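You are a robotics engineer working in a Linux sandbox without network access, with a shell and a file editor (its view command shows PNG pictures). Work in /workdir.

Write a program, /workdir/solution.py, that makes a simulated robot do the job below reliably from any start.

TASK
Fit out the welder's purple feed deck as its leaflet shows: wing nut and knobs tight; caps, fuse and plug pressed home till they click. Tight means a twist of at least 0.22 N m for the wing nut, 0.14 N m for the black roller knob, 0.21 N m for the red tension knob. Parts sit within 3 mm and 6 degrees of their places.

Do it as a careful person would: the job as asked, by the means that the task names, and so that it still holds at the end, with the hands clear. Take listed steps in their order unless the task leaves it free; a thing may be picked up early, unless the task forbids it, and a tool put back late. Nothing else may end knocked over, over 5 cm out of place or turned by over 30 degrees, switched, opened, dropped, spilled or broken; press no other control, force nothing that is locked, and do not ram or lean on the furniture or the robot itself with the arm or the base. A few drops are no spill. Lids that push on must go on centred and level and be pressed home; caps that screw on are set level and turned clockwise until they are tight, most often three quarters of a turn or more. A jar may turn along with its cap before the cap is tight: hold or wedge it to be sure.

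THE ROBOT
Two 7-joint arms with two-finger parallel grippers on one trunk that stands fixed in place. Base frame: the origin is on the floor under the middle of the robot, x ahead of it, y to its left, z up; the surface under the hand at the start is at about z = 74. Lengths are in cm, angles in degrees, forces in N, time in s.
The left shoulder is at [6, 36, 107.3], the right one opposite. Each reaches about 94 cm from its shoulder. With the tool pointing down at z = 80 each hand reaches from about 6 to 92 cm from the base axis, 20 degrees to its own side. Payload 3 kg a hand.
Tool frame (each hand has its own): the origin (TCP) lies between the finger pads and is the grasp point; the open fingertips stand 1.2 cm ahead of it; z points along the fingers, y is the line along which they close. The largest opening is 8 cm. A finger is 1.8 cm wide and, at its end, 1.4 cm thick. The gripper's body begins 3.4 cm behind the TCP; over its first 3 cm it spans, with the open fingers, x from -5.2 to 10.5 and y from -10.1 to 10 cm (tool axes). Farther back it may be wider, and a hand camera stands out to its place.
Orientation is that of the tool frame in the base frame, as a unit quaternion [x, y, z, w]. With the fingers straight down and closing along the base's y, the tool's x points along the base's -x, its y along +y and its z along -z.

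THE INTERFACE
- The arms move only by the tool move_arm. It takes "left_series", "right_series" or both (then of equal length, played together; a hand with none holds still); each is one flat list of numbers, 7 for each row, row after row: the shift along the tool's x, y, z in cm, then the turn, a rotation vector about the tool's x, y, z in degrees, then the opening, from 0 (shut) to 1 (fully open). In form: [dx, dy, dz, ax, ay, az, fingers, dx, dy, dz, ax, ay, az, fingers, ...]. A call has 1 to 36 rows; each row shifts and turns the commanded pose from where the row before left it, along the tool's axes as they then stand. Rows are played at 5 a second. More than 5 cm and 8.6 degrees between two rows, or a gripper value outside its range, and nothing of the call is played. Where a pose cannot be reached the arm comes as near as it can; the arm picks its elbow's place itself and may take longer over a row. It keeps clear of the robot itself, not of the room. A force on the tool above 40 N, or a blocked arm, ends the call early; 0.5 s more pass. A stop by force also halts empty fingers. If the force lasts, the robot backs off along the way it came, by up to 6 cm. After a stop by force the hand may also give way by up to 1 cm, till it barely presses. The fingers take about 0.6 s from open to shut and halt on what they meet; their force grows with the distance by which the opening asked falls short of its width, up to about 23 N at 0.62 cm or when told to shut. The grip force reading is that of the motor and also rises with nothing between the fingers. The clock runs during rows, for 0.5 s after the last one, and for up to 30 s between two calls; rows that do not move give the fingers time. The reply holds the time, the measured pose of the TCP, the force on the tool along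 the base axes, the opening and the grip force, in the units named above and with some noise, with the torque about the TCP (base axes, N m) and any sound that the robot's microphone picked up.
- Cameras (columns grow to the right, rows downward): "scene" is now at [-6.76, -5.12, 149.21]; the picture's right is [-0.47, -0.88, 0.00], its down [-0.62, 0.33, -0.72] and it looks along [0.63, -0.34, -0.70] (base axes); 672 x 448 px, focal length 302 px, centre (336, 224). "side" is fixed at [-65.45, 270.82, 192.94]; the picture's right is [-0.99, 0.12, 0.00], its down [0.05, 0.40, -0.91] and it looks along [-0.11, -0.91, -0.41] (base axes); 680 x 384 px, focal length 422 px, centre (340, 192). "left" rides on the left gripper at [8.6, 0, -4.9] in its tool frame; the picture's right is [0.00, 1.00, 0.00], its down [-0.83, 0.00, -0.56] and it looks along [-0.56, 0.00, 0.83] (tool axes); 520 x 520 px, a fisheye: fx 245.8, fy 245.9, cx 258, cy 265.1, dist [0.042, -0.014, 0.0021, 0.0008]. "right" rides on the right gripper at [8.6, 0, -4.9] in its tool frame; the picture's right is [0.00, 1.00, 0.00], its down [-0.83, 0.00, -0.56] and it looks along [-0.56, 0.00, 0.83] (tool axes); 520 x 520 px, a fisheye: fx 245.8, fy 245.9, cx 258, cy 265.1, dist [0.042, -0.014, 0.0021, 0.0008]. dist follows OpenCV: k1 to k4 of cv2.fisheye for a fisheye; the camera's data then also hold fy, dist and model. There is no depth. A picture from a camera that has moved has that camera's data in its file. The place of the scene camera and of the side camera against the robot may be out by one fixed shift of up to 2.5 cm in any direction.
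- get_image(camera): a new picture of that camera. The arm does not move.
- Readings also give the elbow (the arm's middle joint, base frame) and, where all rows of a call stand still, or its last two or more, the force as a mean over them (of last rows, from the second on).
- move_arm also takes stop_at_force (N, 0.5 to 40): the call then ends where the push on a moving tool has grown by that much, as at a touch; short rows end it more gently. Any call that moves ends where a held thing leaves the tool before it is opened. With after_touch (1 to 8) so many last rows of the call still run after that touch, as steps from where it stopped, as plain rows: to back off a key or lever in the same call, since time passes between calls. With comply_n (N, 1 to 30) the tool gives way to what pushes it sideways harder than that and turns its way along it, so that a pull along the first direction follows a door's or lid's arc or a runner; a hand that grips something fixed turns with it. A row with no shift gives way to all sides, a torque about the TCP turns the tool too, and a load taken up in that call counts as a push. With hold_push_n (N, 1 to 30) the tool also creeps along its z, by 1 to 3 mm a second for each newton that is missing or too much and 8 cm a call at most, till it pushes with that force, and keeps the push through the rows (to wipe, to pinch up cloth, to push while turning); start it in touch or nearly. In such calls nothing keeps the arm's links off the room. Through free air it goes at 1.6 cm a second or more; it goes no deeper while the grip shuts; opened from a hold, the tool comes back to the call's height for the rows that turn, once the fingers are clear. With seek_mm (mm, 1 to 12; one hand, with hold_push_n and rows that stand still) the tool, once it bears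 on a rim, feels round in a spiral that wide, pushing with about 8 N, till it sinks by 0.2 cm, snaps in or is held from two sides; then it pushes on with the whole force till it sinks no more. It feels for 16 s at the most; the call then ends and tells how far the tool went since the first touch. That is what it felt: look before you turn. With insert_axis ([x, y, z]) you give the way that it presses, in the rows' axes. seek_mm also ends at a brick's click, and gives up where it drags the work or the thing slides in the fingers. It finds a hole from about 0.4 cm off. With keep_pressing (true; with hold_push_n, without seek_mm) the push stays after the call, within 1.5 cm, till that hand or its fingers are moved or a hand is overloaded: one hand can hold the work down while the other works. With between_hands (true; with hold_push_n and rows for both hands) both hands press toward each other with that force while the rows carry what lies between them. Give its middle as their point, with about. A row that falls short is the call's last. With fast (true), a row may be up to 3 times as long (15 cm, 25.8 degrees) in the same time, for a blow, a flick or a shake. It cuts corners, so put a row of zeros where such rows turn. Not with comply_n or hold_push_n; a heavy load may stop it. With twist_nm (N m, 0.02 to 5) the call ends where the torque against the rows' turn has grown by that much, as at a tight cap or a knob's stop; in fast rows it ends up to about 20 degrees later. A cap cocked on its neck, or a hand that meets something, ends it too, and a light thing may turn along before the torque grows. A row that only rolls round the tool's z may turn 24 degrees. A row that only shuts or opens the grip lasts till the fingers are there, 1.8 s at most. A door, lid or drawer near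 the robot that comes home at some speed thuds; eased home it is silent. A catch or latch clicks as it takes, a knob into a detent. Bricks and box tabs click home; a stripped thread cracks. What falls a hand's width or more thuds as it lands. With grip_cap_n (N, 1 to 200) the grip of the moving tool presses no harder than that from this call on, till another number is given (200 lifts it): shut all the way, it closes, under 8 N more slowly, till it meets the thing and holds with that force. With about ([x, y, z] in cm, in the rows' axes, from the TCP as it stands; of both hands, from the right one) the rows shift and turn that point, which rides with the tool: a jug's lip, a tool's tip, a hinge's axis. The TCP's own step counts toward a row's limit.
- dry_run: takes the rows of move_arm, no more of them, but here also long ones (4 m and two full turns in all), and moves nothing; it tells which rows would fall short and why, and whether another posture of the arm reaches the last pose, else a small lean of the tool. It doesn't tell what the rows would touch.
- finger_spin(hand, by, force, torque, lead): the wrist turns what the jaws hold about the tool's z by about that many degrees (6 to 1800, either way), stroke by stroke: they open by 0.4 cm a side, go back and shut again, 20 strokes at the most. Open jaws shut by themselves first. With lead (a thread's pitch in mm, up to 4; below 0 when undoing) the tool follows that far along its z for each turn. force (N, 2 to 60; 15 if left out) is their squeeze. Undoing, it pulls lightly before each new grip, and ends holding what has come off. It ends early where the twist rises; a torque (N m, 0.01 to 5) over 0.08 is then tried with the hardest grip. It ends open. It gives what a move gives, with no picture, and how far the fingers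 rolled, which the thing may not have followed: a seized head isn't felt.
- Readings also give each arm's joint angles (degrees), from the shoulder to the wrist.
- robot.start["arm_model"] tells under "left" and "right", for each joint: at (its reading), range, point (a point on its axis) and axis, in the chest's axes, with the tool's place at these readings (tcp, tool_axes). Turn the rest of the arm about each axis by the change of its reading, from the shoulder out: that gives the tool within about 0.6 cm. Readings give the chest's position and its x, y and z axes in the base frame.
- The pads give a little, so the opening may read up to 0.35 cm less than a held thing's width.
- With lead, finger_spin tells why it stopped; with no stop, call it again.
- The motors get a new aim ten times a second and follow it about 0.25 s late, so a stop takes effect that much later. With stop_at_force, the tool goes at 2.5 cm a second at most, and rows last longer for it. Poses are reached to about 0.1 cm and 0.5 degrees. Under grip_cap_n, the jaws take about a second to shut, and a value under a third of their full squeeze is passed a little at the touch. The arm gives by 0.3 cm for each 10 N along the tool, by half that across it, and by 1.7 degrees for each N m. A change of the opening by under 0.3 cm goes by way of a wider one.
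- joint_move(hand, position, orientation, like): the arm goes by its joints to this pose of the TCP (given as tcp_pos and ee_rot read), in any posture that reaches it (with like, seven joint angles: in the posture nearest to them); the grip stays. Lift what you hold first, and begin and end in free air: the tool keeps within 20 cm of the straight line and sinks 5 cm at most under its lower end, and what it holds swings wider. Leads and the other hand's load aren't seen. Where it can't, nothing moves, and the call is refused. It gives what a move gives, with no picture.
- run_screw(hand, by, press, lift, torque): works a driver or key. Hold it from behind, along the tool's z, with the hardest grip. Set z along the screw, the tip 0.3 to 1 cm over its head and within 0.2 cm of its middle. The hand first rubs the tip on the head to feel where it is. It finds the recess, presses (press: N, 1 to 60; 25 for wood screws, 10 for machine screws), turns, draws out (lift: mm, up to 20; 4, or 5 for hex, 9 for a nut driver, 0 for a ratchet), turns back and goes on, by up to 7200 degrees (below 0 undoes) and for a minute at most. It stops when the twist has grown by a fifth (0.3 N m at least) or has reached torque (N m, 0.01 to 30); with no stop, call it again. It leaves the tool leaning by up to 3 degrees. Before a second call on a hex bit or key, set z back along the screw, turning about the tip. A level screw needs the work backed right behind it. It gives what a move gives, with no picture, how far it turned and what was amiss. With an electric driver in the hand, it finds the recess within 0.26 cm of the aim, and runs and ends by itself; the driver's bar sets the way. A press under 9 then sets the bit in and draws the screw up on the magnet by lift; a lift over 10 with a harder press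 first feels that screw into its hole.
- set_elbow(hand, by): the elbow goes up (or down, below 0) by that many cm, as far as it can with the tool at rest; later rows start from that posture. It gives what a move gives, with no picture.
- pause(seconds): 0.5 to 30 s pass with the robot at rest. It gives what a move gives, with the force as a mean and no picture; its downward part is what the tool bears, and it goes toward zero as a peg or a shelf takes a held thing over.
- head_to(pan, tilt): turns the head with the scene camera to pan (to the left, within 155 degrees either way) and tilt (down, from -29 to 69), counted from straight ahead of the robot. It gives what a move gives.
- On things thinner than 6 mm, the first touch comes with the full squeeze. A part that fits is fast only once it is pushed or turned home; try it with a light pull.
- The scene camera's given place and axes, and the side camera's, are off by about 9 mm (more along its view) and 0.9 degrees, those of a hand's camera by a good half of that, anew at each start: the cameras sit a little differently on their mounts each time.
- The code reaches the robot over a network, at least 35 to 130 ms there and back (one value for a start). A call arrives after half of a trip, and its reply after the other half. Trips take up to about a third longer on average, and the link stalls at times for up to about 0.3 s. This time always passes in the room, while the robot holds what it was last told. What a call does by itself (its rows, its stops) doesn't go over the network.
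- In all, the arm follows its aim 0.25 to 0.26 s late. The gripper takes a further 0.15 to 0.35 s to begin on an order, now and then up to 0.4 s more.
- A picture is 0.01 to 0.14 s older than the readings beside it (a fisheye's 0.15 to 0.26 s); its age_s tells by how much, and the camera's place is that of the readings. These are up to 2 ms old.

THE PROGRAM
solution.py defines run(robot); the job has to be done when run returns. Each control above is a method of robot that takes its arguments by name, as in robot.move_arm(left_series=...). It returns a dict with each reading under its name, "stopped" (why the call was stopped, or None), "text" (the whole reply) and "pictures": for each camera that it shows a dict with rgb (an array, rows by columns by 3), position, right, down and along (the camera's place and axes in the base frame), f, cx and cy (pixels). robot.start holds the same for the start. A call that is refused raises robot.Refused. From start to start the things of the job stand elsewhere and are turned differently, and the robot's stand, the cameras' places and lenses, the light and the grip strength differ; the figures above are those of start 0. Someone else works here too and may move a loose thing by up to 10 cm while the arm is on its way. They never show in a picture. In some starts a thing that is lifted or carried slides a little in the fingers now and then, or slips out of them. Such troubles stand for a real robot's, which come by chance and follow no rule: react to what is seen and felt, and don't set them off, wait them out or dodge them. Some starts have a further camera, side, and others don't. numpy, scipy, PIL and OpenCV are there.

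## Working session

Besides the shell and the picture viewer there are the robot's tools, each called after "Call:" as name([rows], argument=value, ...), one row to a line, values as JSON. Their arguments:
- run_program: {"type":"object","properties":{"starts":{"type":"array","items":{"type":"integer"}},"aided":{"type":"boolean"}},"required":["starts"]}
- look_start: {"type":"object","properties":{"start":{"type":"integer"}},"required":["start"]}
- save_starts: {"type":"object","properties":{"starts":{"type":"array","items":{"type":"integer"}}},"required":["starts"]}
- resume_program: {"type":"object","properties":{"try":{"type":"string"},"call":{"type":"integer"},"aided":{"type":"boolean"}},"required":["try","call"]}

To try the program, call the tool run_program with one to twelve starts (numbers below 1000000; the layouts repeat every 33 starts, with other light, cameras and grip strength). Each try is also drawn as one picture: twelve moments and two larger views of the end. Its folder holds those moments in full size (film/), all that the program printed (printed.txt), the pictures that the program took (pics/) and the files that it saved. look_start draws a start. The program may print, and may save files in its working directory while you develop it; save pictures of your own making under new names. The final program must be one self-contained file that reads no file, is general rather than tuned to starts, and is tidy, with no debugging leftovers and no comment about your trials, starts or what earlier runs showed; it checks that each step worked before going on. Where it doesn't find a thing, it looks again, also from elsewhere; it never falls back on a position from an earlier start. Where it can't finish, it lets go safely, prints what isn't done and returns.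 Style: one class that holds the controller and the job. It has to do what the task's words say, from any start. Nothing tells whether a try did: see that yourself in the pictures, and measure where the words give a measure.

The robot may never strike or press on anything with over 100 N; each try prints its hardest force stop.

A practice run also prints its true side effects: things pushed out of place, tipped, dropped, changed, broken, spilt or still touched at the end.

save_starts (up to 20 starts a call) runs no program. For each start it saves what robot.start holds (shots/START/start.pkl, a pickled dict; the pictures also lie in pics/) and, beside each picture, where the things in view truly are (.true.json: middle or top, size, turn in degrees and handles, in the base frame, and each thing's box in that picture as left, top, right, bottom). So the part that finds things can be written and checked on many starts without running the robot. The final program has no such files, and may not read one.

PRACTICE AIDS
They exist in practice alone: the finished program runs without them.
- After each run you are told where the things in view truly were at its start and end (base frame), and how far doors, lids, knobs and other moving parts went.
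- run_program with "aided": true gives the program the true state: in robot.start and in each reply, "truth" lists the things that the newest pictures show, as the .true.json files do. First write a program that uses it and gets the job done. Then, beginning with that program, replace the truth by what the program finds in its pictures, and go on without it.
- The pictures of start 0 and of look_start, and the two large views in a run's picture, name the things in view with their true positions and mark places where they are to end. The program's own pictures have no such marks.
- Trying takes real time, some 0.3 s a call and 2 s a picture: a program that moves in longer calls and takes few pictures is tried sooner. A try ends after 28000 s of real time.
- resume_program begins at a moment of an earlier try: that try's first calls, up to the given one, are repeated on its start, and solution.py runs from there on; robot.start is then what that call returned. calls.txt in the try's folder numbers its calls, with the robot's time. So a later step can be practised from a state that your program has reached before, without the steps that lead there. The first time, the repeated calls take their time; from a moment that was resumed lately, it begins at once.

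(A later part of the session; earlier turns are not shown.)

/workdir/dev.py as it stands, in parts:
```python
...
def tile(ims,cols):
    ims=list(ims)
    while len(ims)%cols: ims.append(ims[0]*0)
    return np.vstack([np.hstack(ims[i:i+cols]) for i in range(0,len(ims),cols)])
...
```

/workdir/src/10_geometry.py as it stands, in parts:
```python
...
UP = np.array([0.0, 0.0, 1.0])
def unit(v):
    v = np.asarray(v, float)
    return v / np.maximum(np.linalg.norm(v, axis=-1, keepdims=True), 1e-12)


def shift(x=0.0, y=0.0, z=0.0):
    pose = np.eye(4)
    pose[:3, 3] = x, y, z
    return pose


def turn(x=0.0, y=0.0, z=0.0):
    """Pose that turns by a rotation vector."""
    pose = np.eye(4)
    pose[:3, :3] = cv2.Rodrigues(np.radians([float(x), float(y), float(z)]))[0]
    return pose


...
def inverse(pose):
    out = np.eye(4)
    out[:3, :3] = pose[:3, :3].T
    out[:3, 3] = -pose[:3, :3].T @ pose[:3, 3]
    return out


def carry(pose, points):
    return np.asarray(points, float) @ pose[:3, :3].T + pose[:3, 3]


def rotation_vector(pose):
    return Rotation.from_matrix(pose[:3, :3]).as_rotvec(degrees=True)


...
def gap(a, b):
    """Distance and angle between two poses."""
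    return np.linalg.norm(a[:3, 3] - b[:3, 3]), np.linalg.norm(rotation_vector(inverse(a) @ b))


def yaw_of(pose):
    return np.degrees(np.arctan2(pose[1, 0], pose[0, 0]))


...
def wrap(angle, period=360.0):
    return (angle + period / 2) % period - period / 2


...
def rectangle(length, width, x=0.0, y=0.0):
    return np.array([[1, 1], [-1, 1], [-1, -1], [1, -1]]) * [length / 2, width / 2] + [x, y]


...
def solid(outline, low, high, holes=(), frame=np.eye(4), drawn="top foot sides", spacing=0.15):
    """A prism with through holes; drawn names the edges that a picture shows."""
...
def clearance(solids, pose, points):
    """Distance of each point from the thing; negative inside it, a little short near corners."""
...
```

View /workdir/v/a.png

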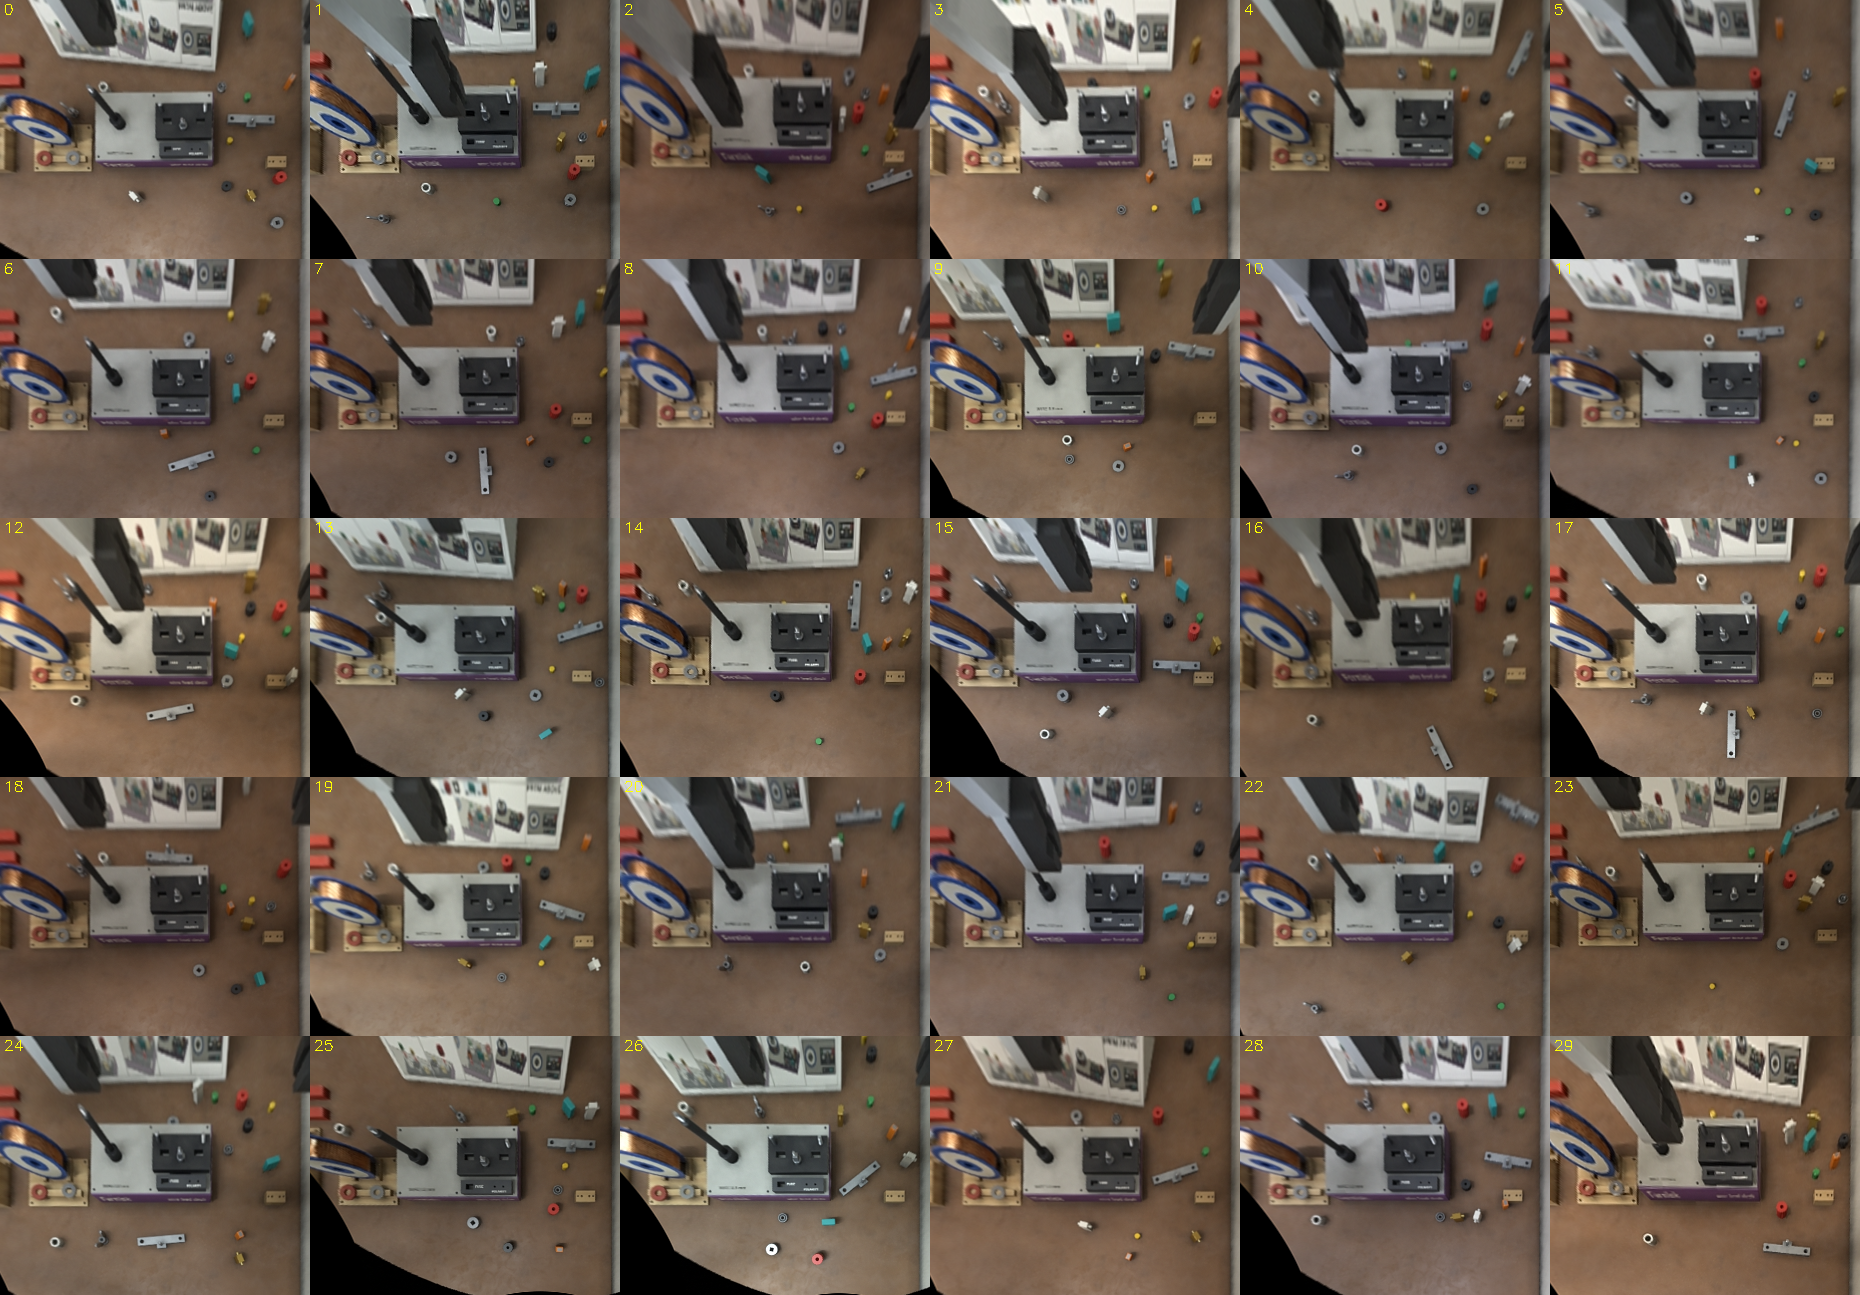

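```bash
cd /workdir; cat > src/20_robot.py <<'E'


# ---- The robot's body, as points that each keep a distance from other things. ----

HANDS = ("right", "left")
SIDE = {"left": 1.0, "right": -1.0}
FINGERS_DOWN = np.diag([-1.0, 1.0, -1.0, 1.0])
FULL_OPENING = 8.0
FINGERTIP = 1.2


def tool_pose(position, yaw=0.0, lean=0.0):
    """Tool looking along the yaw, fingers down; a lean swings the fingertips forward."""
    return shift(*position) @ turn(z=yaw) @ turn(y=-lean) @ FINGERS_DOWN


def split_turn(pose):
    """A tool's orientation as a tip about a level axis after a yaw."""
    down = -pose[:3, 2]
    axis = np.cross(UP, down)
    tip = unit(axis) * np.degrees(np.arctan2(np.linalg.norm(axis), down[2]))
    return tip, yaw_of(turn(*-tip) @ pose @ FINGERS_DOWN)


def grid(xs, ys, zs, keep):
    return np.array([[x, y, z, keep] for x in xs for y in ys for z in zs], float)


def finger_points():
    """One finger; y counts outward from the face of its pad."""
    rings = []
    for z in np.r_[1.2, 0.8, 0.35, -0.1, -0.5, -1.05, -1.6, -2.2, -2.8]:
        slant = np.clip((-0.5 - z) / 1.7, 0, 1)
        ring = grid(np.linspace(-1, 1, 5) * (0.9 + 0.15 * slant),
                    np.linspace(0.9 * slant, 1.4 + 1.2 * slant, 4), [z], 0.05 + 0.1 * slant)
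        rim = np.ones((5, 4), bool)
        rim[1:-1, 1:-1] = z == 1.2
        rings.append(ring[rim.ravel()])
    return np.vstack(rings)


FINGER = finger_points()
PALM = np.vstack([
    grid([-1.9, -0.65, 0.65, 1.9], np.linspace(-9.5, 9.5, 19), [-3.5], 0.35),
    grid([-1.9, 1.9], np.linspace(-9.8, 9.8, 13), [-4.6, -6.5, -9.0], 0.65),
    grid([-5.1, -4.0, -2.9], [-1.7, 0.0, 1.7], [-3.7, -5.4, -7.2], 0.35),
    grid([9.2], [-1.2, 0.0, 1.2], [-4.0], 0.4),
    grid([7.3], [-1.2, 0.0, 1.2], [-5.3], 0.4),
    grid([10.6], [-1.2, 0.0, 1.2], [-6.0], 0.5),
    grid([5.0, 8.8], [0.0], [-7.5], 1.4),
    grid([0.0], [0.0], [-12.5, -16.0, -20.0, -23.5], 5.4),
    grid([0.0], [-7.5, 7.5], [-12.0], 3.0)])

# Balls round the links: the joint that moves it last, the joint it lies at, its offset with the arm
# stretched upright (forward, toward the other arm, up), and its radius.
ARM_BALLS = (
    (1, 1, (0, 0, 12), 7.5), (2, 2, (0, 0, -10), 7.5), (2, 2, (2, 0, -2), 7.5),
    (2, 3, (0, 6, 0), 7.2), (3, 3, (0, -6, 0), 7.2), (3, 3, (-8, 0, 9), 7.2), (4, 4, (0, 0, -22), 6.8),
    (4, 4, (0, 6, -14), 5.5), (4, 4, (0, 8, -7), 5.2), (4, 4, (0, 8, 0), 6.0), (5, 5, (0, 0, 0), 6.6))

GRIPPER_SOLIDS = [solid(rectangle(4.6, 21.0), -10.0, -3.2, drawn="")]
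FINGER_SOLIDS = [solid(rectangle(1.9, 1.55, y=0.68), -0.55, 1.25, drawn=""),
                 solid([[-0.5, 0.4], [-0.5, 1.5], [-2.2, 2.75], [-3.4, 2.75], [-3.4, 0.7], [-2.1, 0.7]],
                       -1.1, 1.1, frame=turn(y=-90), drawn="")]


def hand_points(opening):
    finger = FINGER + [0, opening / 2, 0, 0]
    return np.vstack([finger, finger * [1, -1, 1, 1], PALM])


def read_chain(model, chest, side):
    """An arm's joints with all readings at zero, in the base frame."""
    chain = {"axes": unit(np.array(model["axis"]) @ chest[:3, :3].T), "points": carry(chest, model["point"]),
             "range": np.array(model["range"], float), "tool": chest @ shift(*model["tcp"])}
    chain["tool"][:3, :3] = Rotation.from_matrix(chest[:3, :3] @ np.array(model["tool_axes"]).T).as_matrix()
    _, chain["points"], chain["axes"], chain["tool"] = forward(chain, -np.array(model["at"]))
    chain["links"] = np.array([ball[0] for ball in ARM_BALLS])
    chain["balls"] = np.array([[*(chain["points"][at] + np.multiply(offset, [1, -side, 1])), 1.0]
                               for _, at, offset, _ in ARM_BALLS])
    return chain


def forward(chain, joints):
    """The links' displacements, the joints' points and axes, and the tool's pose."""
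    steps = np.tile(np.eye(4), (7, 1, 1))
    steps[:, :3, :3] = Rotation.from_rotvec(chain["axes"] * np.radians(joints)[:, None]).as_matrix()
    steps[:, :3, 3] = chain["points"] - np.einsum("nij,nj->ni", steps[:, :3, :3], chain["points"])
    for index in range(1, 7):
        steps[index] = steps[index - 1] @ steps[index]
    points = np.einsum("nij,nj->ni", steps[:, :3, :3], chain["points"]) + steps[:, :3, 3]
    return steps, points, np.einsum("nij,nj->ni", steps[:, :3, :3], chain["axes"]), steps[6] @ chain["tool"]


def arm_points(chain, joints):
    centres = np.einsum("nij,nj->ni", forward(chain, joints)[0][chain["links"]], chain["balls"])
    return np.c_[centres[:, :3], [ball[3] for ball in ARM_BALLS]]


def solve_joints(chain, joints, goal, swivel=None, rounds=8):
    """Joint angles for a tool pose, by the least change or with the elbow swung left by swivel; or None."""
    joints = np.array(joints, float)
    for _ in range(rounds):
        _, points, axes, tool = forward(chain, joints)
        error = np.r_[(goal[:3, 3] - tool[:3, 3]) / 50, cv2.Rodrigues(goal[:3, :3] @ tool[:3, :3].T)[0].ravel()]
        jacobian = np.vstack([np.cross(axes, tool[:3, 3] - points).T / 50, axes.T])
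        if swivel is not None:
            line, upper = points[4] - points[0], points[3] - points[0]
            share = upper @ line / (line @ line)
            left = unit(np.cross(UP, line))
            elbow_rate = np.cross(axes, points[3] - points) @ left * (np.arange(7) < 3)
            wrist_rate = np.cross(axes, points[4] - points) @ left * (np.arange(7) < 4)
            wanted = np.linalg.norm(upper - share * line) * np.sin(np.radians(swivel))
            error = np.r_[error, (wanted - upper @ left) / 400]
            jacobian = np.vstack([jacobian, (elbow_rate - share * wrist_rate) / 400])
        if np.abs(error).max() < 5e-4:
            low, high = chain["range"].T
            return joints if ((joints > low + 4) & (joints < high - 4)).all() and joints[3] > 30 else None
        step = np.degrees(jacobian.T @ np.linalg.solve(jacobian @ jacobian.T + 1e-5 * np.eye(len(error)), error))
        joints += step * min(1.0, 25 / np.abs(step).max())
        joints[3] = max(joints[3], 28.0)
    return None


def way_poses(start, goal, laps=0, step=4.0, angle=7.5):
    """Poses from start (left out) to goal; laps adds whole turns to the change of yaw."""
    (tip_a, yaw_a), (tip_b, yaw_b) = split_turn(start), split_turn(goal)
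    swing = wrap(yaw_b - yaw_a) + 360 * laps
    count = int(max(gap(start, goal)[0] / step, (abs(swing) + np.linalg.norm(tip_b - tip_a)) / angle)) + 1
    return [shift(*(start[:3, 3] + share * (goal[:3, 3] - start[:3, 3]))) @ turn(*(tip_a + share * (tip_b - tip_a)))
            @ turn(z=yaw_a + share * swing) @ FINGERS_DOWN for share in np.arange(1, count + 1) / count]
E
cat > src/50_motion.py <<'E'

    # ---- Readings and calls ----

    def pose(self, hand):
        pose = shift(*self.state[hand + "_tcp_pos"])
        pose[:3, :3] = Rotation.from_quat(self.state[hand + "_ee_rot"]).as_matrix()
        return pose

    def joints(self, hand):
        return np.array(self.state[hand + "_joint angles"], float)

    def width(self, hand):
        return self.state[hand + "_width"]

    def force(self, hand):
        return np.array(self.state.get(hand + "_mean force", self.state[hand + "_contact_force"]), float)

    def call(self, hand, control, **arguments):
        """Uses a control that leaves the hand's aim where the hand ends. Returns why it stopped."""
        self.state = getattr(self.robot, control)(**arguments)
        self.aim[hand] = self.pose(hand)
        return self.state["stopped"]

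    def play(self, hand, poses, rest=0, **options):
        """Leads the hand's aim through the poses, a row for each. Returns why it stopped."""
        poses = list(poses)
        poses += [poses[-1] if poses else self.aim[hand]] * rest
        for first in range(0, len(poses), 36):
            aim, series = self.aim[hand], []
            for pose in poses[first:first + 36]:
                row = inverse(aim) @ pose
                series += [*row[:3, 3], *rotation_vector(row), self.opening[hand] / FULL_OPENING]
                aim = pose
            stopped = self.call(hand, "move_arm", **{hand + "_series": [round(float(v), 5) for v in series]}, **options)
            if stopped:
                return stopped
            if "hold_push_n" not in options and gap(aim, self.aim[hand])[0] < 1.5:
                self.aim[hand] = aim
        return None

    def slide(self, hand, goal, step=2.0, rest=0, **options):
        return self.play(hand, way_poses(self.aim[hand], goal, step=step), rest, **options)

    def set_fingers(self, hand, opening, **options):
        self.opening[hand] = float(np.clip(opening, 0, FULL_OPENING))
        return self.play(hand, [], rest=3, **options)

    def settle(self, hand, goal, within=0.04):
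        """Works off the play in the joints till the measured pose is the goal."""
        for _ in range(8):
            error = goal @ inverse(self.pose(hand))
            offset, twist = goal[:3, 3] - self.pose(hand)[:3, 3], rotation_vector(error)
            if np.linalg.norm(offset * [1, 1, 0.4]) < within and np.linalg.norm(twist) < 0.6:
                break
            aim = shift(*(self.aim[hand][:3, 3] + 0.7 * offset)) @ turn(*0.6 * twist) \
                @ shift(*-self.aim[hand][:3, 3]) @ self.aim[hand]
            if self.slide(hand, aim):
                break

    # ---- Keeping clear of things ----

    def add_thing(self, name, solids, pose):
        corners = carry(pose, np.vstack([piece["corners"] for piece in solids]))
        self.things[name] = {"solids": solids, "pose": pose, "low": corners.min(0), "high": corners.max(0)}

    def slack(self, points, ignore=()):
        """Least room that the points (x, y, z, radius) have, up to 3 cm."""
        least = 3.0
        centres, radii = points[:, :3], points[:, 3]
        low, high = centres - radii[:, None] - least, centres + radii[:, None] + least
        lowest, highest = low.min(0), high.max(0)
        for name, thing in self.things.items():
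            if name in ignore or (thing["low"] > highest).any() or (thing["high"] < lowest).any():
                continue
            near = ((low < thing["high"]) & (high > thing["low"])).all(1)
            if near.any():
                least = min(least, (clearance(thing["solids"], thing["pose"], centres[near]) - radii[near]).min())
        return least

    def hand_slack(self, pose, opening, ignore=(), load=None):
        points = hand_points(opening)
        if load is not None:
            points = np.vstack([points, load])
        return self.slack(np.c_[carry(pose, points[:, :3]), points[:, 3]], ignore)

    def arm_slack(self, hand, joints, pose):
        """Room between this arm and the things, and between it and the other arm."""
        def with_hand(arm, tool):
            balls = grid([0.0], [-7.0, 0.0, 7.0], [-6.0, -18.0], 7.0)
            balls = np.vstack([balls, [[9.0, 0.0, -6.0, 4.0], [0.0, 0.0, 0.0, 8.0]]])
            return np.vstack([arm, np.c_[carry(tool, balls[:, :3]), balls[:, 3]]])

        other = HANDS[1 - HANDS.index(hand)]
        arm = arm_points(self.chain[hand], joints)
        if self.resting[other] is None or self.resting[other][0] is not self.state:
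            self.resting[other] = self.state, with_hand(arm_points(self.chain[other], self.joints(other)), self.pose(other))
        mine, theirs = with_hand(arm, pose), self.resting[other][1]
        apart = np.linalg.norm(mine[:, None, :3] - theirs[:, :3], axis=2) - mine[:, 3:] - theirs[:, 3]
        return min(self.slack(arm), apart.min() - 2.0)

    def follow(self, hand, joints, poses):
        """The posture in which the arm ends when led through the poses; None if it would fail or touch."""
        for pose in poses:
            before, joints = joints, solve_joints(self.chain[hand], joints, pose)
            if joints is None or np.abs(joints - before).max() > 25 or self.arm_slack(hand, joints, pose) < 0:
                return None
        return joints

    def postures(self, hand, pose):
        """Yields postures that reach the pose and keep clear, the plainest first."""
        chain, side = self.chain[hand], SIDE[hand]
        reach = pose[:3, 3] - 20 * pose[:3, 2] - chain["points"][0]
        if np.linalg.norm(reach) > 81:
            return
        bearing = np.degrees(np.arctan2(reach[1], reach[0]))
        roll = wrap(side * (split_turn(pose)[1] - bearing) + 45) - 45
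        far = np.hypot(*reach[:2])
        joints = np.array([-side * bearing, far - 40, 0, 215 - 1.7 * far, 0, 55, roll])
        for swivel in (0, 20, 40, 60, -20, -40):
            found = solve_joints(chain, joints, pose, -side * swivel, rounds=30)
            if found is not None:
                if self.arm_slack(hand, found, pose) >= 0:
                    yield found

    def repose(self, hand, joints):
        """Changes the posture while the tool stays about where it is. Returns whether it could."""
        pose, start = self.aim[hand], self.joints(hand)
        for share in np.linspace(0.1, 0.9, 7):
            between = start + share * (joints - start)
            tool = forward(self.chain[hand], between)[3]
            if self.arm_slack(hand, between, tool) < -0.5 or \
                    self.hand_slack(tool, self.width(hand), load=self.load(hand)) < 0.8:
                return False
        try:
            self.call(hand, "joint_move", hand=hand, position=pose[:3, 3].tolist(),
                      orientation=Rotation.from_matrix(pose[:3, :3]).as_quat().tolist(), like=joints.tolist())
        except self.robot.Refused:
            return False
        return True
E
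cat > exp_head.py <<'E'
E
sed -i 's/    def call(self, hand, control, \*\*arguments):/    def call(self, hand, control, \/, **arguments):/' src/50_motion.py
cat src/10_geometry.py src/20_robot.py > solution.py; cat >> solution.py <<'E'
class J:
    def __init__(self,robot):
        self.robot=robot; self.state=robot.start
        chest=shift(*self.state['chest position']); chest[:3,:3]=np.array(self.state['chest axes']).T
        self.chain={h:read_chain(robot.start['arm_model'][h],chest,SIDE[h]) for h in HANDS}
        self.aim={h:self.pose(h) for h in HANDS}; self.opening={h:8. for h in HANDS}; self.things={}; self.resting={h:None for h in HANDS}
    def load(self,h): return None
E
cat src/50_motion.py >> solution.py; cat >> solution.py <<'E'
def run(robot):
    np.set_printoptions(precision=2,suppress=True,linewidth=200)
    j=J(robot); h='right'
    j.slide('left',tool_pose([35,42,108]),4)
    def show(tag,goal):
        print(tag,j.state['time'],j.state['stopped'],j.pose(h)[:3,3]-goal[:3,3],rotation_vector(j.pose(h)@inverse(goal)),j.joints(h),forward(j.chain[h],j.joints(h))[3][:3,3]-j.pose(h)[:3,3])
    g=tool_pose([55,-25,98]); j.slide(h,g,4); show('slide',g)
    for q in list(j.postures(h,g)):
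        print('want',q, j.repose(h,q)); show('repose',g)
    print(j.state['text'])
    for g in (tool_pose([65,-20,95],120),tool_pose([45,-10,95],-60,20),tool_pose([66,-24,92],0)):
        q=next(j.postures(h,g)); print('want',q)
        j.call(h,'joint_move',hand=h,position=g[:3,3].tolist(),orientation=Rotation.from_matrix(g[:3,:3]).as_quat().tolist(),like=q.tolist()); show('jm',g)
    j.aim[h]=g
    rng=np.random.default_rng(0)
    for k in range(8):
        g=tool_pose([66,-24,92]+rng.uniform(-3,3,3)*[1,1,.3],rng.uniform(-30,30)); j.slide(h,g); show('go',g)
        t=j.state['time']; j.settle(h,g); show('  settled',g)
        for i in range(4):
            g=shift(z=-.4)@g; j.slide(h,shift(z=-.4)@j.aim[h],.2); print('      down',j.pose(h)[:3,3]-g[:3,3])
    for w in (0,1,2,3,3.2,3.1,5,8): j.set_fingers(h,w); print(w,j.width(h),j.state[h+'_finger_force'],j.state['time'])
    for i in range(5): j.play(h,[],rest=4); print(j.force(h),j.state[h+'_ft_torque'])
E
```

```text
(no output)
```

Call:
run_program(starts=[1], aided=true)

```text
start 1: the program ran to its end; ended at 119 s after 81 calls; force stops 0; side effects: none; picture: runs/008_start1/film.png
truly, at the start (base frame, cm): brake washer middle [58.2, 13.5, 75.5], turned -90.0 degrees; blue wire spool middle [64.3, 9.5, 79.5], turned -90.0 degrees; spool washer middle [58.2, 6.0, 75.5], turned -90.0 degrees; spool collar middle [50.6, -5.9, 74.7], turned -174.0 degrees; drive roller middle [47.5, -43.2, 74.6], turned -128.0 degrees; inlet guide middle [79.1, -35.4, 75.6], turned -81.0 degrees; outlet guide middle [61.8, -40.6, 75.6], turned -32.0 degrees; pressure arm middle [71.4, -39.7, 75.3], turned -90.0 degrees; idler bearing middle [64.3, -46.7, 74.4], turned -35.0 degrees; wing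 nut middle [42.8, 5.9, 75.2], turned 95.0 degrees; black roller knob middle [91.5, -38.5, 74.9], turned -127.0 degrees; yellow bearing cap middle [78.0, -28.3, 74.6], turned 47.0 degrees; green pivot cap middle [47.2, -24.1, 74.6], turned -40.0 degrees; red tension knob middle [54.3, -44.0, 75.3], turned 14.0 degrees; orange fuse middle [65.6, -51.3, 75.3], turned 4.0 degrees; polarity plug middle [77.2, -48.4, 75.8], turned 117.0 degrees
truly, at the end (base frame, cm): brake washer middle [58.2, 13.5, 75.5], turned -90.0 degrees; blue wire spool middle [64.3, 9.5, 79.5], turned -90.0 degrees; spool washer middle [58.2, 6.0, 75.5], turned -90.0 degrees; spool collar middle [50.6, -5.9, 74.7], turned -174.0 degrees; drive roller middle [47.5, -43.2, 74.6], turned -128.0 degrees; inlet guide middle [79.1, -35.4, 75.6], turned -81.0 degrees; outlet guide middle [61.8, -40.6, 75.6], turned -32.0 degrees; pressure arm middle [71.4, -39.7, 75.3], turned -90.0 degrees; idler bearing middle [64.3, -46.7, 74.4], turned -35.0 degrees; wing nut middle [42.8, 5.9, 75.2], turned 95.0 degrees; black roller knob middle [91.5, -38.5, 74.9], turned -127.0 degrees; yellow bearing cap middle [78.0, -28.3, 74.6], turned 47.0 degrees; green pivot cap middle [47.2, -24.1, 74.6], turned -40.0 degrees; red tension knob middle [54.3, -44.0, 75.3], turned 14.0 degrees; orange fuse middle [65.6, -51.3, 75.3], turned 4.0 degrees; polarity plug middle [77.2, -48.4, 75.8], turned 117.0 degrees
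  0.08]
go 50.1 None [-0.01 -0.01  0.14] [ 0.17  0.19 -0.07] [ 17.1  22.1  -3.7 110.8   2.2  47.3  42. ] [ 0.02  0.08 -0.01]
  settled 50.9 None [ 0.03 -0.    0.  ] [ 0.02 -0.36  0.18] [ 17.2  22.   -3.8 111.2   1.9  46.5  42.1] [0.02 0.02 0.06]
      down [ 0.04 -0.    0.02]
      down [ 0.02 -0.    0.02]
      down [ 0.04 -0.03  0.07]
      down [ 0.05 -0.01  0.04]
go 56.9 None [-0.1   0.07 -0.05] [0.26 0.19 0.12] [ 11.5  23.5  -3.2 109.1   2.1  47.6  26.5] [0.02 0.11 0.02]
  settled 57.7 None [0.04 0.01 0.04] [-0.06 -0.34 -0.12] [ 11.6  23.4  -3.4 109.3   1.8  47.1  26.8] [-0.03  0.02 -0.03]
      down [ 0.01 -0.09  0.09]
      down [ 0.02 -0.07  0.13]
      down [ 0.06 -0.12  0.14]
      down [ 0.09 -0.    0.28]
go 63.8 None [ 0.   -0.02  0.11] [ 0.11 -0.   -0.06] [ 11.3  24.9  -0.2 107.9   0.3  47.2  15.6] [0.   0.04 0.01]
  settled 64.6 None [-0.01  0.01  0.01] [ 0.23 -0.01 -0.18] [ 11.3  25.   -0.2 108.    0.4  47.   15.7] [-0.02  0.02 -0.05]
      down [-0.03 -0.03  0.03]
      down [-0.03 -0.07  0.08]
      down [-0.04 -0.04  0.1 ]
      down [-0.01 -0.02  0.13]
go 70.8 None [-0.02 -0.01  0.09] [-0.13  0.22  0.12] [  8.2  16.4   1.5 120.   -0.7  43.8   1.2] [0.06 0.01 0.04]
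  settled 72.4 None [ 0.   -0.04  0.02] [ 0.12 -0.11  0.  ] [  8.2  16.3   1.5 120.4  -0.5  43.2   1.1] [-0.02  0.06  0.02]
      down [ 0.   -0.05  0.04]
      down [ 0.01 -0.04  0.04]
      down [ 0.03 -0.04  0.07]
      down [ 0.01 -0.04  0.1 ]
go 78.5 None [-0.02  0.01  0.15] [-0.06  0.22  0.11] [  6.2  21.4   4.6 111.4  -2.3  47.5 -16.8] [ 0.   -0.02 -0.04]
  settled 84.9 None [-0.06  0.02  0.02] [-0.03  0.11  0.33] [  6.2  21.4   4.7 111.6  -2.3  47.1 -17.1] [0.03 0.09 0.01]
      down [-0.01  0.04  0.04]
      down [0.01 0.12 0.06]
      down [-0.01  0.12  0.06]
      down [0.01 0.12 0.06]
go 91.3 None [ 0.01 -0.01  0.23] [ 0.11 -0.12 -0.22] [ 12.3  22.7  -0.5 110.    0.4  47.2  18.4] [ 0.01 -0.04  0.04]
  settled 93.7 None [-0.01 -0.02  0.  ] [-0.46  0.03  0.01] [ 12.6  23.1  -0.6 109.8  -0.2  47.3  18.7] [ 0.01  0.09 -0.03]
      down [-0.07  0.01  0.03]
      down [ 0.03 -0.01  0.07]
      down [ 0.03 -0.    0.11]
      down [ 0.02 -0.02  0.05]
0 0.0 31.8 100.5
1 1.0 0.1 101.9
2 2.01 0.0 103.5
3 3.01 0.1 105.2
3.2 3.2 0.1 106.8
3.1 3.14 0.1 108.7
5 5.0 0.0 110.3
8 7.98 0.1 111.9
[-0.17  0.02 -0.04] [0.02, 0.0, 0.01]
[-0.03  0.2   0.02] [0.01, 0.02, 0.01]
[0.23 0.05 0.27] [0.0, -0.01, 0.01]
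[ 0.36 -0.21 -0.07] [0.01, 0.0, -0.01]
[-0.28 -0.15  0.01] [0.02, -0.03, 0.03]
```

```bash
cd /workdir; d=$(ls -d runs/* | tail -1); cat $d/printed.txt | grep -v '^left'
```

```text
slide 4.4 None [-0.24 -0.02  0.09] [-0.11  0.23  0.  ] [  1.9  -1.2  10.8 134.3   0.2  47.1  12.5] [0.01 0.02 0.02]
want [ 12.62  -0.82   0.02 134.12   0.    46.7   12.66] True
repose 5.5 None [-0.01  0.04  0.  ] [0.   0.   0.11] [  1.9  -0.8  10.8 134.1   0.2  46.7  12.5] [ 0.    0.02 -0.03]
want [103.75  19.36 -92.63 133.07  25.36  50.71  -5.71] True
repose 9.3 None [-0.07  0.13  0.  ] [-0.11  0.    0.  ] [103.9  19.5 -92.7 133.1  25.4  50.7  -5.6] [ 0.04 -0.08  0.01]
want [100.86  38.49 -93.22 130.97  45.36  60.86 -19.46] True
repose 10.6 None [-0.05  0.13 -0.03] [-0.11  0.23 -0.23] [101.   36.9 -92.9 131.   43.7  60.1 -18. ] [ 0.01 -0.03  0.  ]
want [ 98.22  57.62 -96.27 129.06  60.55  74.59 -28.56] True
repose 11.9 None [-0.08  0.17 -0.04] [-0.34  0.34 -0.46] [ 98.8  54.9 -95.6 129.1  58.2  72.6 -26.5] [0.02 0.07 0.01]
want [-78.5   19.35  92.66 133.07 -25.34  50.71  31.04] True
repose 19.9 stopped (right hand): the arm was blocked (forearm on something outside); the commanded pose is now the measured one [-0.22  0.47 -0.04] [-0.34  0.46 -0.34] [-78.4  15.8  92.8 133.2 -21.   50.   28.8] [ 0.04 -0.03  0.03]
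want [-75.6   38.48  93.23 130.97 -45.34  60.86  44.78] True
repose 21.0 stopped (right hand): the arm was blocked (forearm on something outside); the commanded pose is now the measured one [-0.43  0.61  0.04] [-0.57  0.69 -0.34] [-78.1  18.2  93.1 133.  -24.1  51.4  31.3] [ 0.05 -0.04  0.02]
time: 21.0
right_tcp_pos: [54.57, -24.39, 98.04]
right_ee_rot: [0.003, 1.0, -0.005, -0.006]
right_contact_force: [-0.2, 0.9, 0.1]
right_ft_torque: [0.01, -0.02, 0.01]
right_width: 7.99
right_finger_force: 0.0
right_joint angles: [-78.1, 18.2, 93.1, 133.0, -24.1, 51.4, 31.3]
right_elbow: [15.8, -43.35, 137.32]
the right forearm leant on something, up to 28 N
chest position: [0.02, 0.01, 107.31]
chest axes: [[1.0, 0.0, -0.0001], [0.0, 1.0, -0.0002], [0.0001, 0.0002, 1.0]]
head pan, tilt: [-17.0, 48.9]
hardest press of base, trunk or arm so far: 31 N
stops so far: 2
stopped (right hand): the arm was blocked (forearm on something outside); the commanded pose is now the measured one
want [  15.17   18.59   -0.01  112.35    0.     49.06 -104.81]
jm 25.0 None [0.05 0.02 0.03] [0.11 0.2  0.25] [  13.7   18.8    1.5  112.    -0.5   49.5 -104.7] [-0.01 -0.04 -0.06]
want [132.35  19.65 -93.06 140.3   -0.21  43.9   98.74]
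jm 30.5 None [ 0.04 -0.09  0.01] [-0.05 -0.07 -0.1 ] [132.   22.  -92.7 140.3   2.9  43.8  96.5] [0.05 0.04 0.03]
want [ 11.3   21.37  -0.01 113.12   0.    45.5   11.32]
jm 34.7 None [0.   0.01 0.02] [-0.11  0.23 -0.11] [ 11.6  21.4  -0.2 112.9   0.1  45.8  11.3] [0.02 0.12 0.06]
go 36.1 None [ 0.01  0.07 -0.07] [ 0.17  0.19 -0.06] [ 14.5  23.2  -4.9 111.7   2.9  45.3  37.2] [ 0.07 -0.05  0.09]
  settled 36.9 None [-0.02 -0.02 -0.04] [-0.09 -0.33  0.05] [ 14.6  22.9  -5.  112.3   2.6  44.5  37.2] [ 0.05 -0.03  0.07]
      down [-0.03 -0.03  0.05]
      down [-0.04 -0.03  0.05]
      down [-0.05 -0.04  0.07]
      down [-0.   -0.06  0.1 ]
go 43.5 None [ 0.01  0.03 -0.  ] [-0.23 -0.03  0.37] [ 10.5  24.8   2.9 107.3  -1.9  47.9   0.3] [ 0.03 -0.04  0.05]
  settled 43.5 None [ 0.01  0.03 -0.  ] [-0.23 -0.03  0.37] [ 10.5  24.8   2.9 107.3  -1.9  47.9   0.3] [ 0.03 -0.04  0.05]
      down [-0.01  0.02  0.05]
      down [0.   0.01 0.1 ]
      down [-0.06  0.05 -0.  ]
      down [-0.03 -0.03  0.08]
go 50.1 None [-0.01 -0.01  0.14] [ 0.17  0.19 -0.07] [ 17.1  22.1  -3.7 110.8   2.2  47.3  42. ] [ 0.02  0.08 -0.01]
  settled 50.9 None [ 0.03 -0.    0.  ] [ 0.02 -0.36  0.18] [ 17.2  22.   -3.8 111.2   1.9  46.5  42.1] [0.02 0.02 0.06]
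      down [ 0.04 -0.    0.02]
      down [ 0.02 -0.    0.02]
      down [ 0.04 -0.03  0.07]
      down [ 0.05 -0.01  0.04]
go 56.9 None [-0.1   0.07 -0.05] [0.26 0.19 0.12] [ 11.5  23.5  -3.2 109.1   2.1  47.6  26.5] [0.02 0.11 0.02]
  settled 57.7 None [0.04 0.01 0.04] [-0.06 -0.34 -0.12] [ 11.6  23.4  -3.4 109.3   1.8  47.1  26.8] [-0.03  0.02 -0.03]
      down [ 0.01 -0.09  0.09]
      down [ 0.02 -0.07  0.13]
      down [ 0.06 -0.12  0.14]
      down [ 0.09 -0.    0.28]
go 63.8 None [ 0.   -0.02  0.11] [ 0.11 -0.   -0.06] [ 11.3  24.9  -0.2 107.9   0.3  47.2  15.6] [0.   0.04 0.01]
  settled 64.6 None [-0.01  0.01  0.01] [ 0.23 -0.01 -0.18] [ 11.3  25.   -0.2 108.    0.4  47.   15.7] [-0.02  0.02 -0.05]
      down [-0.03 -0.03  0.03]
      down [-0.03 -0.07  0.08]
      down [-0.04 -0.04  0.1 ]
      down [-0.01 -0.02  0.13]
go 70.8 None [-0.02 -0.01  0.09] [-0.13  0.22  0.12] [  8.2  16.4   1.5 120.   -0.7  43.8   1.2] [0.06 0.01 0.04]
  settled 72.4 None [ 0.   -0.04  0.02] [ 0.12 -0.11  0.  ] [  8.2  16.3   1.5 120.4  -0.5  43.2   1.1] [-0.02  0.06  0.02]
      down [ 0.   -0.05  0.04]
      down [ 0.01 -0.04  0.04]
      down [ 0.03 -0.04  0.07]
      down [ 0.01 -0.04  0.1 ]
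go 78.5 None [-0.02  0.01  0.15] [-0.06  0.22  0.11] [  6.2  21.4   4.6 111.4  -2.3  47.5 -16.8] [ 0.   -0.02 -0.04]
  settled 84.9 None [-0.06  0.02  0.02] [-0.03  0.11  0.33] [  6.2  21.4   4.7 111.6  -2.3  47.1 -17.1] [0.03 0.09 0.01]
      down [-0.01  0.04  0.04]
      down [0.01 0.12 0.06]
      down [-0.01  0.12  0.06]
      down [0.01 0.12 0.06]
go 91.3 None [ 0.01 -0.01  0.23] [ 0.11 -0.12 -0.22] [ 12.3  22.7  -0.5 110.    0.4  47.2  18.4] [ 0.01 -0.04  0.04]
  settled 93.7 None [-0.01 -0.02  0.  ] [-0.46  0.03  0.01] [ 12.6  23.1  -0.6 109.8  -0.2  47.3  18.7] [ 0.01  0.09 -0.03]
      down [-0.07  0.01  0.03]
      down [ 0.03 -0.01  0.07]
      down [ 0.03 -0.    0.11]
      down [ 0.02 -0.02  0.05]
0 0.0 31.8 100.5
1 1.0 0.1 101.9
2 2.01 0.0 103.5
3 3.01 0.1 105.2
3.2 3.2 0.1 106.8
3.1 3.14 0.1 108.7
5 5.0 0.0 110.3
8 7.98 0.1 111.9
[-0.17  0.02 -0.04] [0.02, 0.0, 0.01]
[-0.03  0.2   0.02] [0.01, 0.02, 0.01]
[0.23 0.05 0.27] [0.0, -0.01, 0.01]
[ 0.36 -0.21 -0.07] [0.01, 0.0, -0.01]
[-0.28 -0.15  0.01] [0.02, -0.03, 0.03]
```

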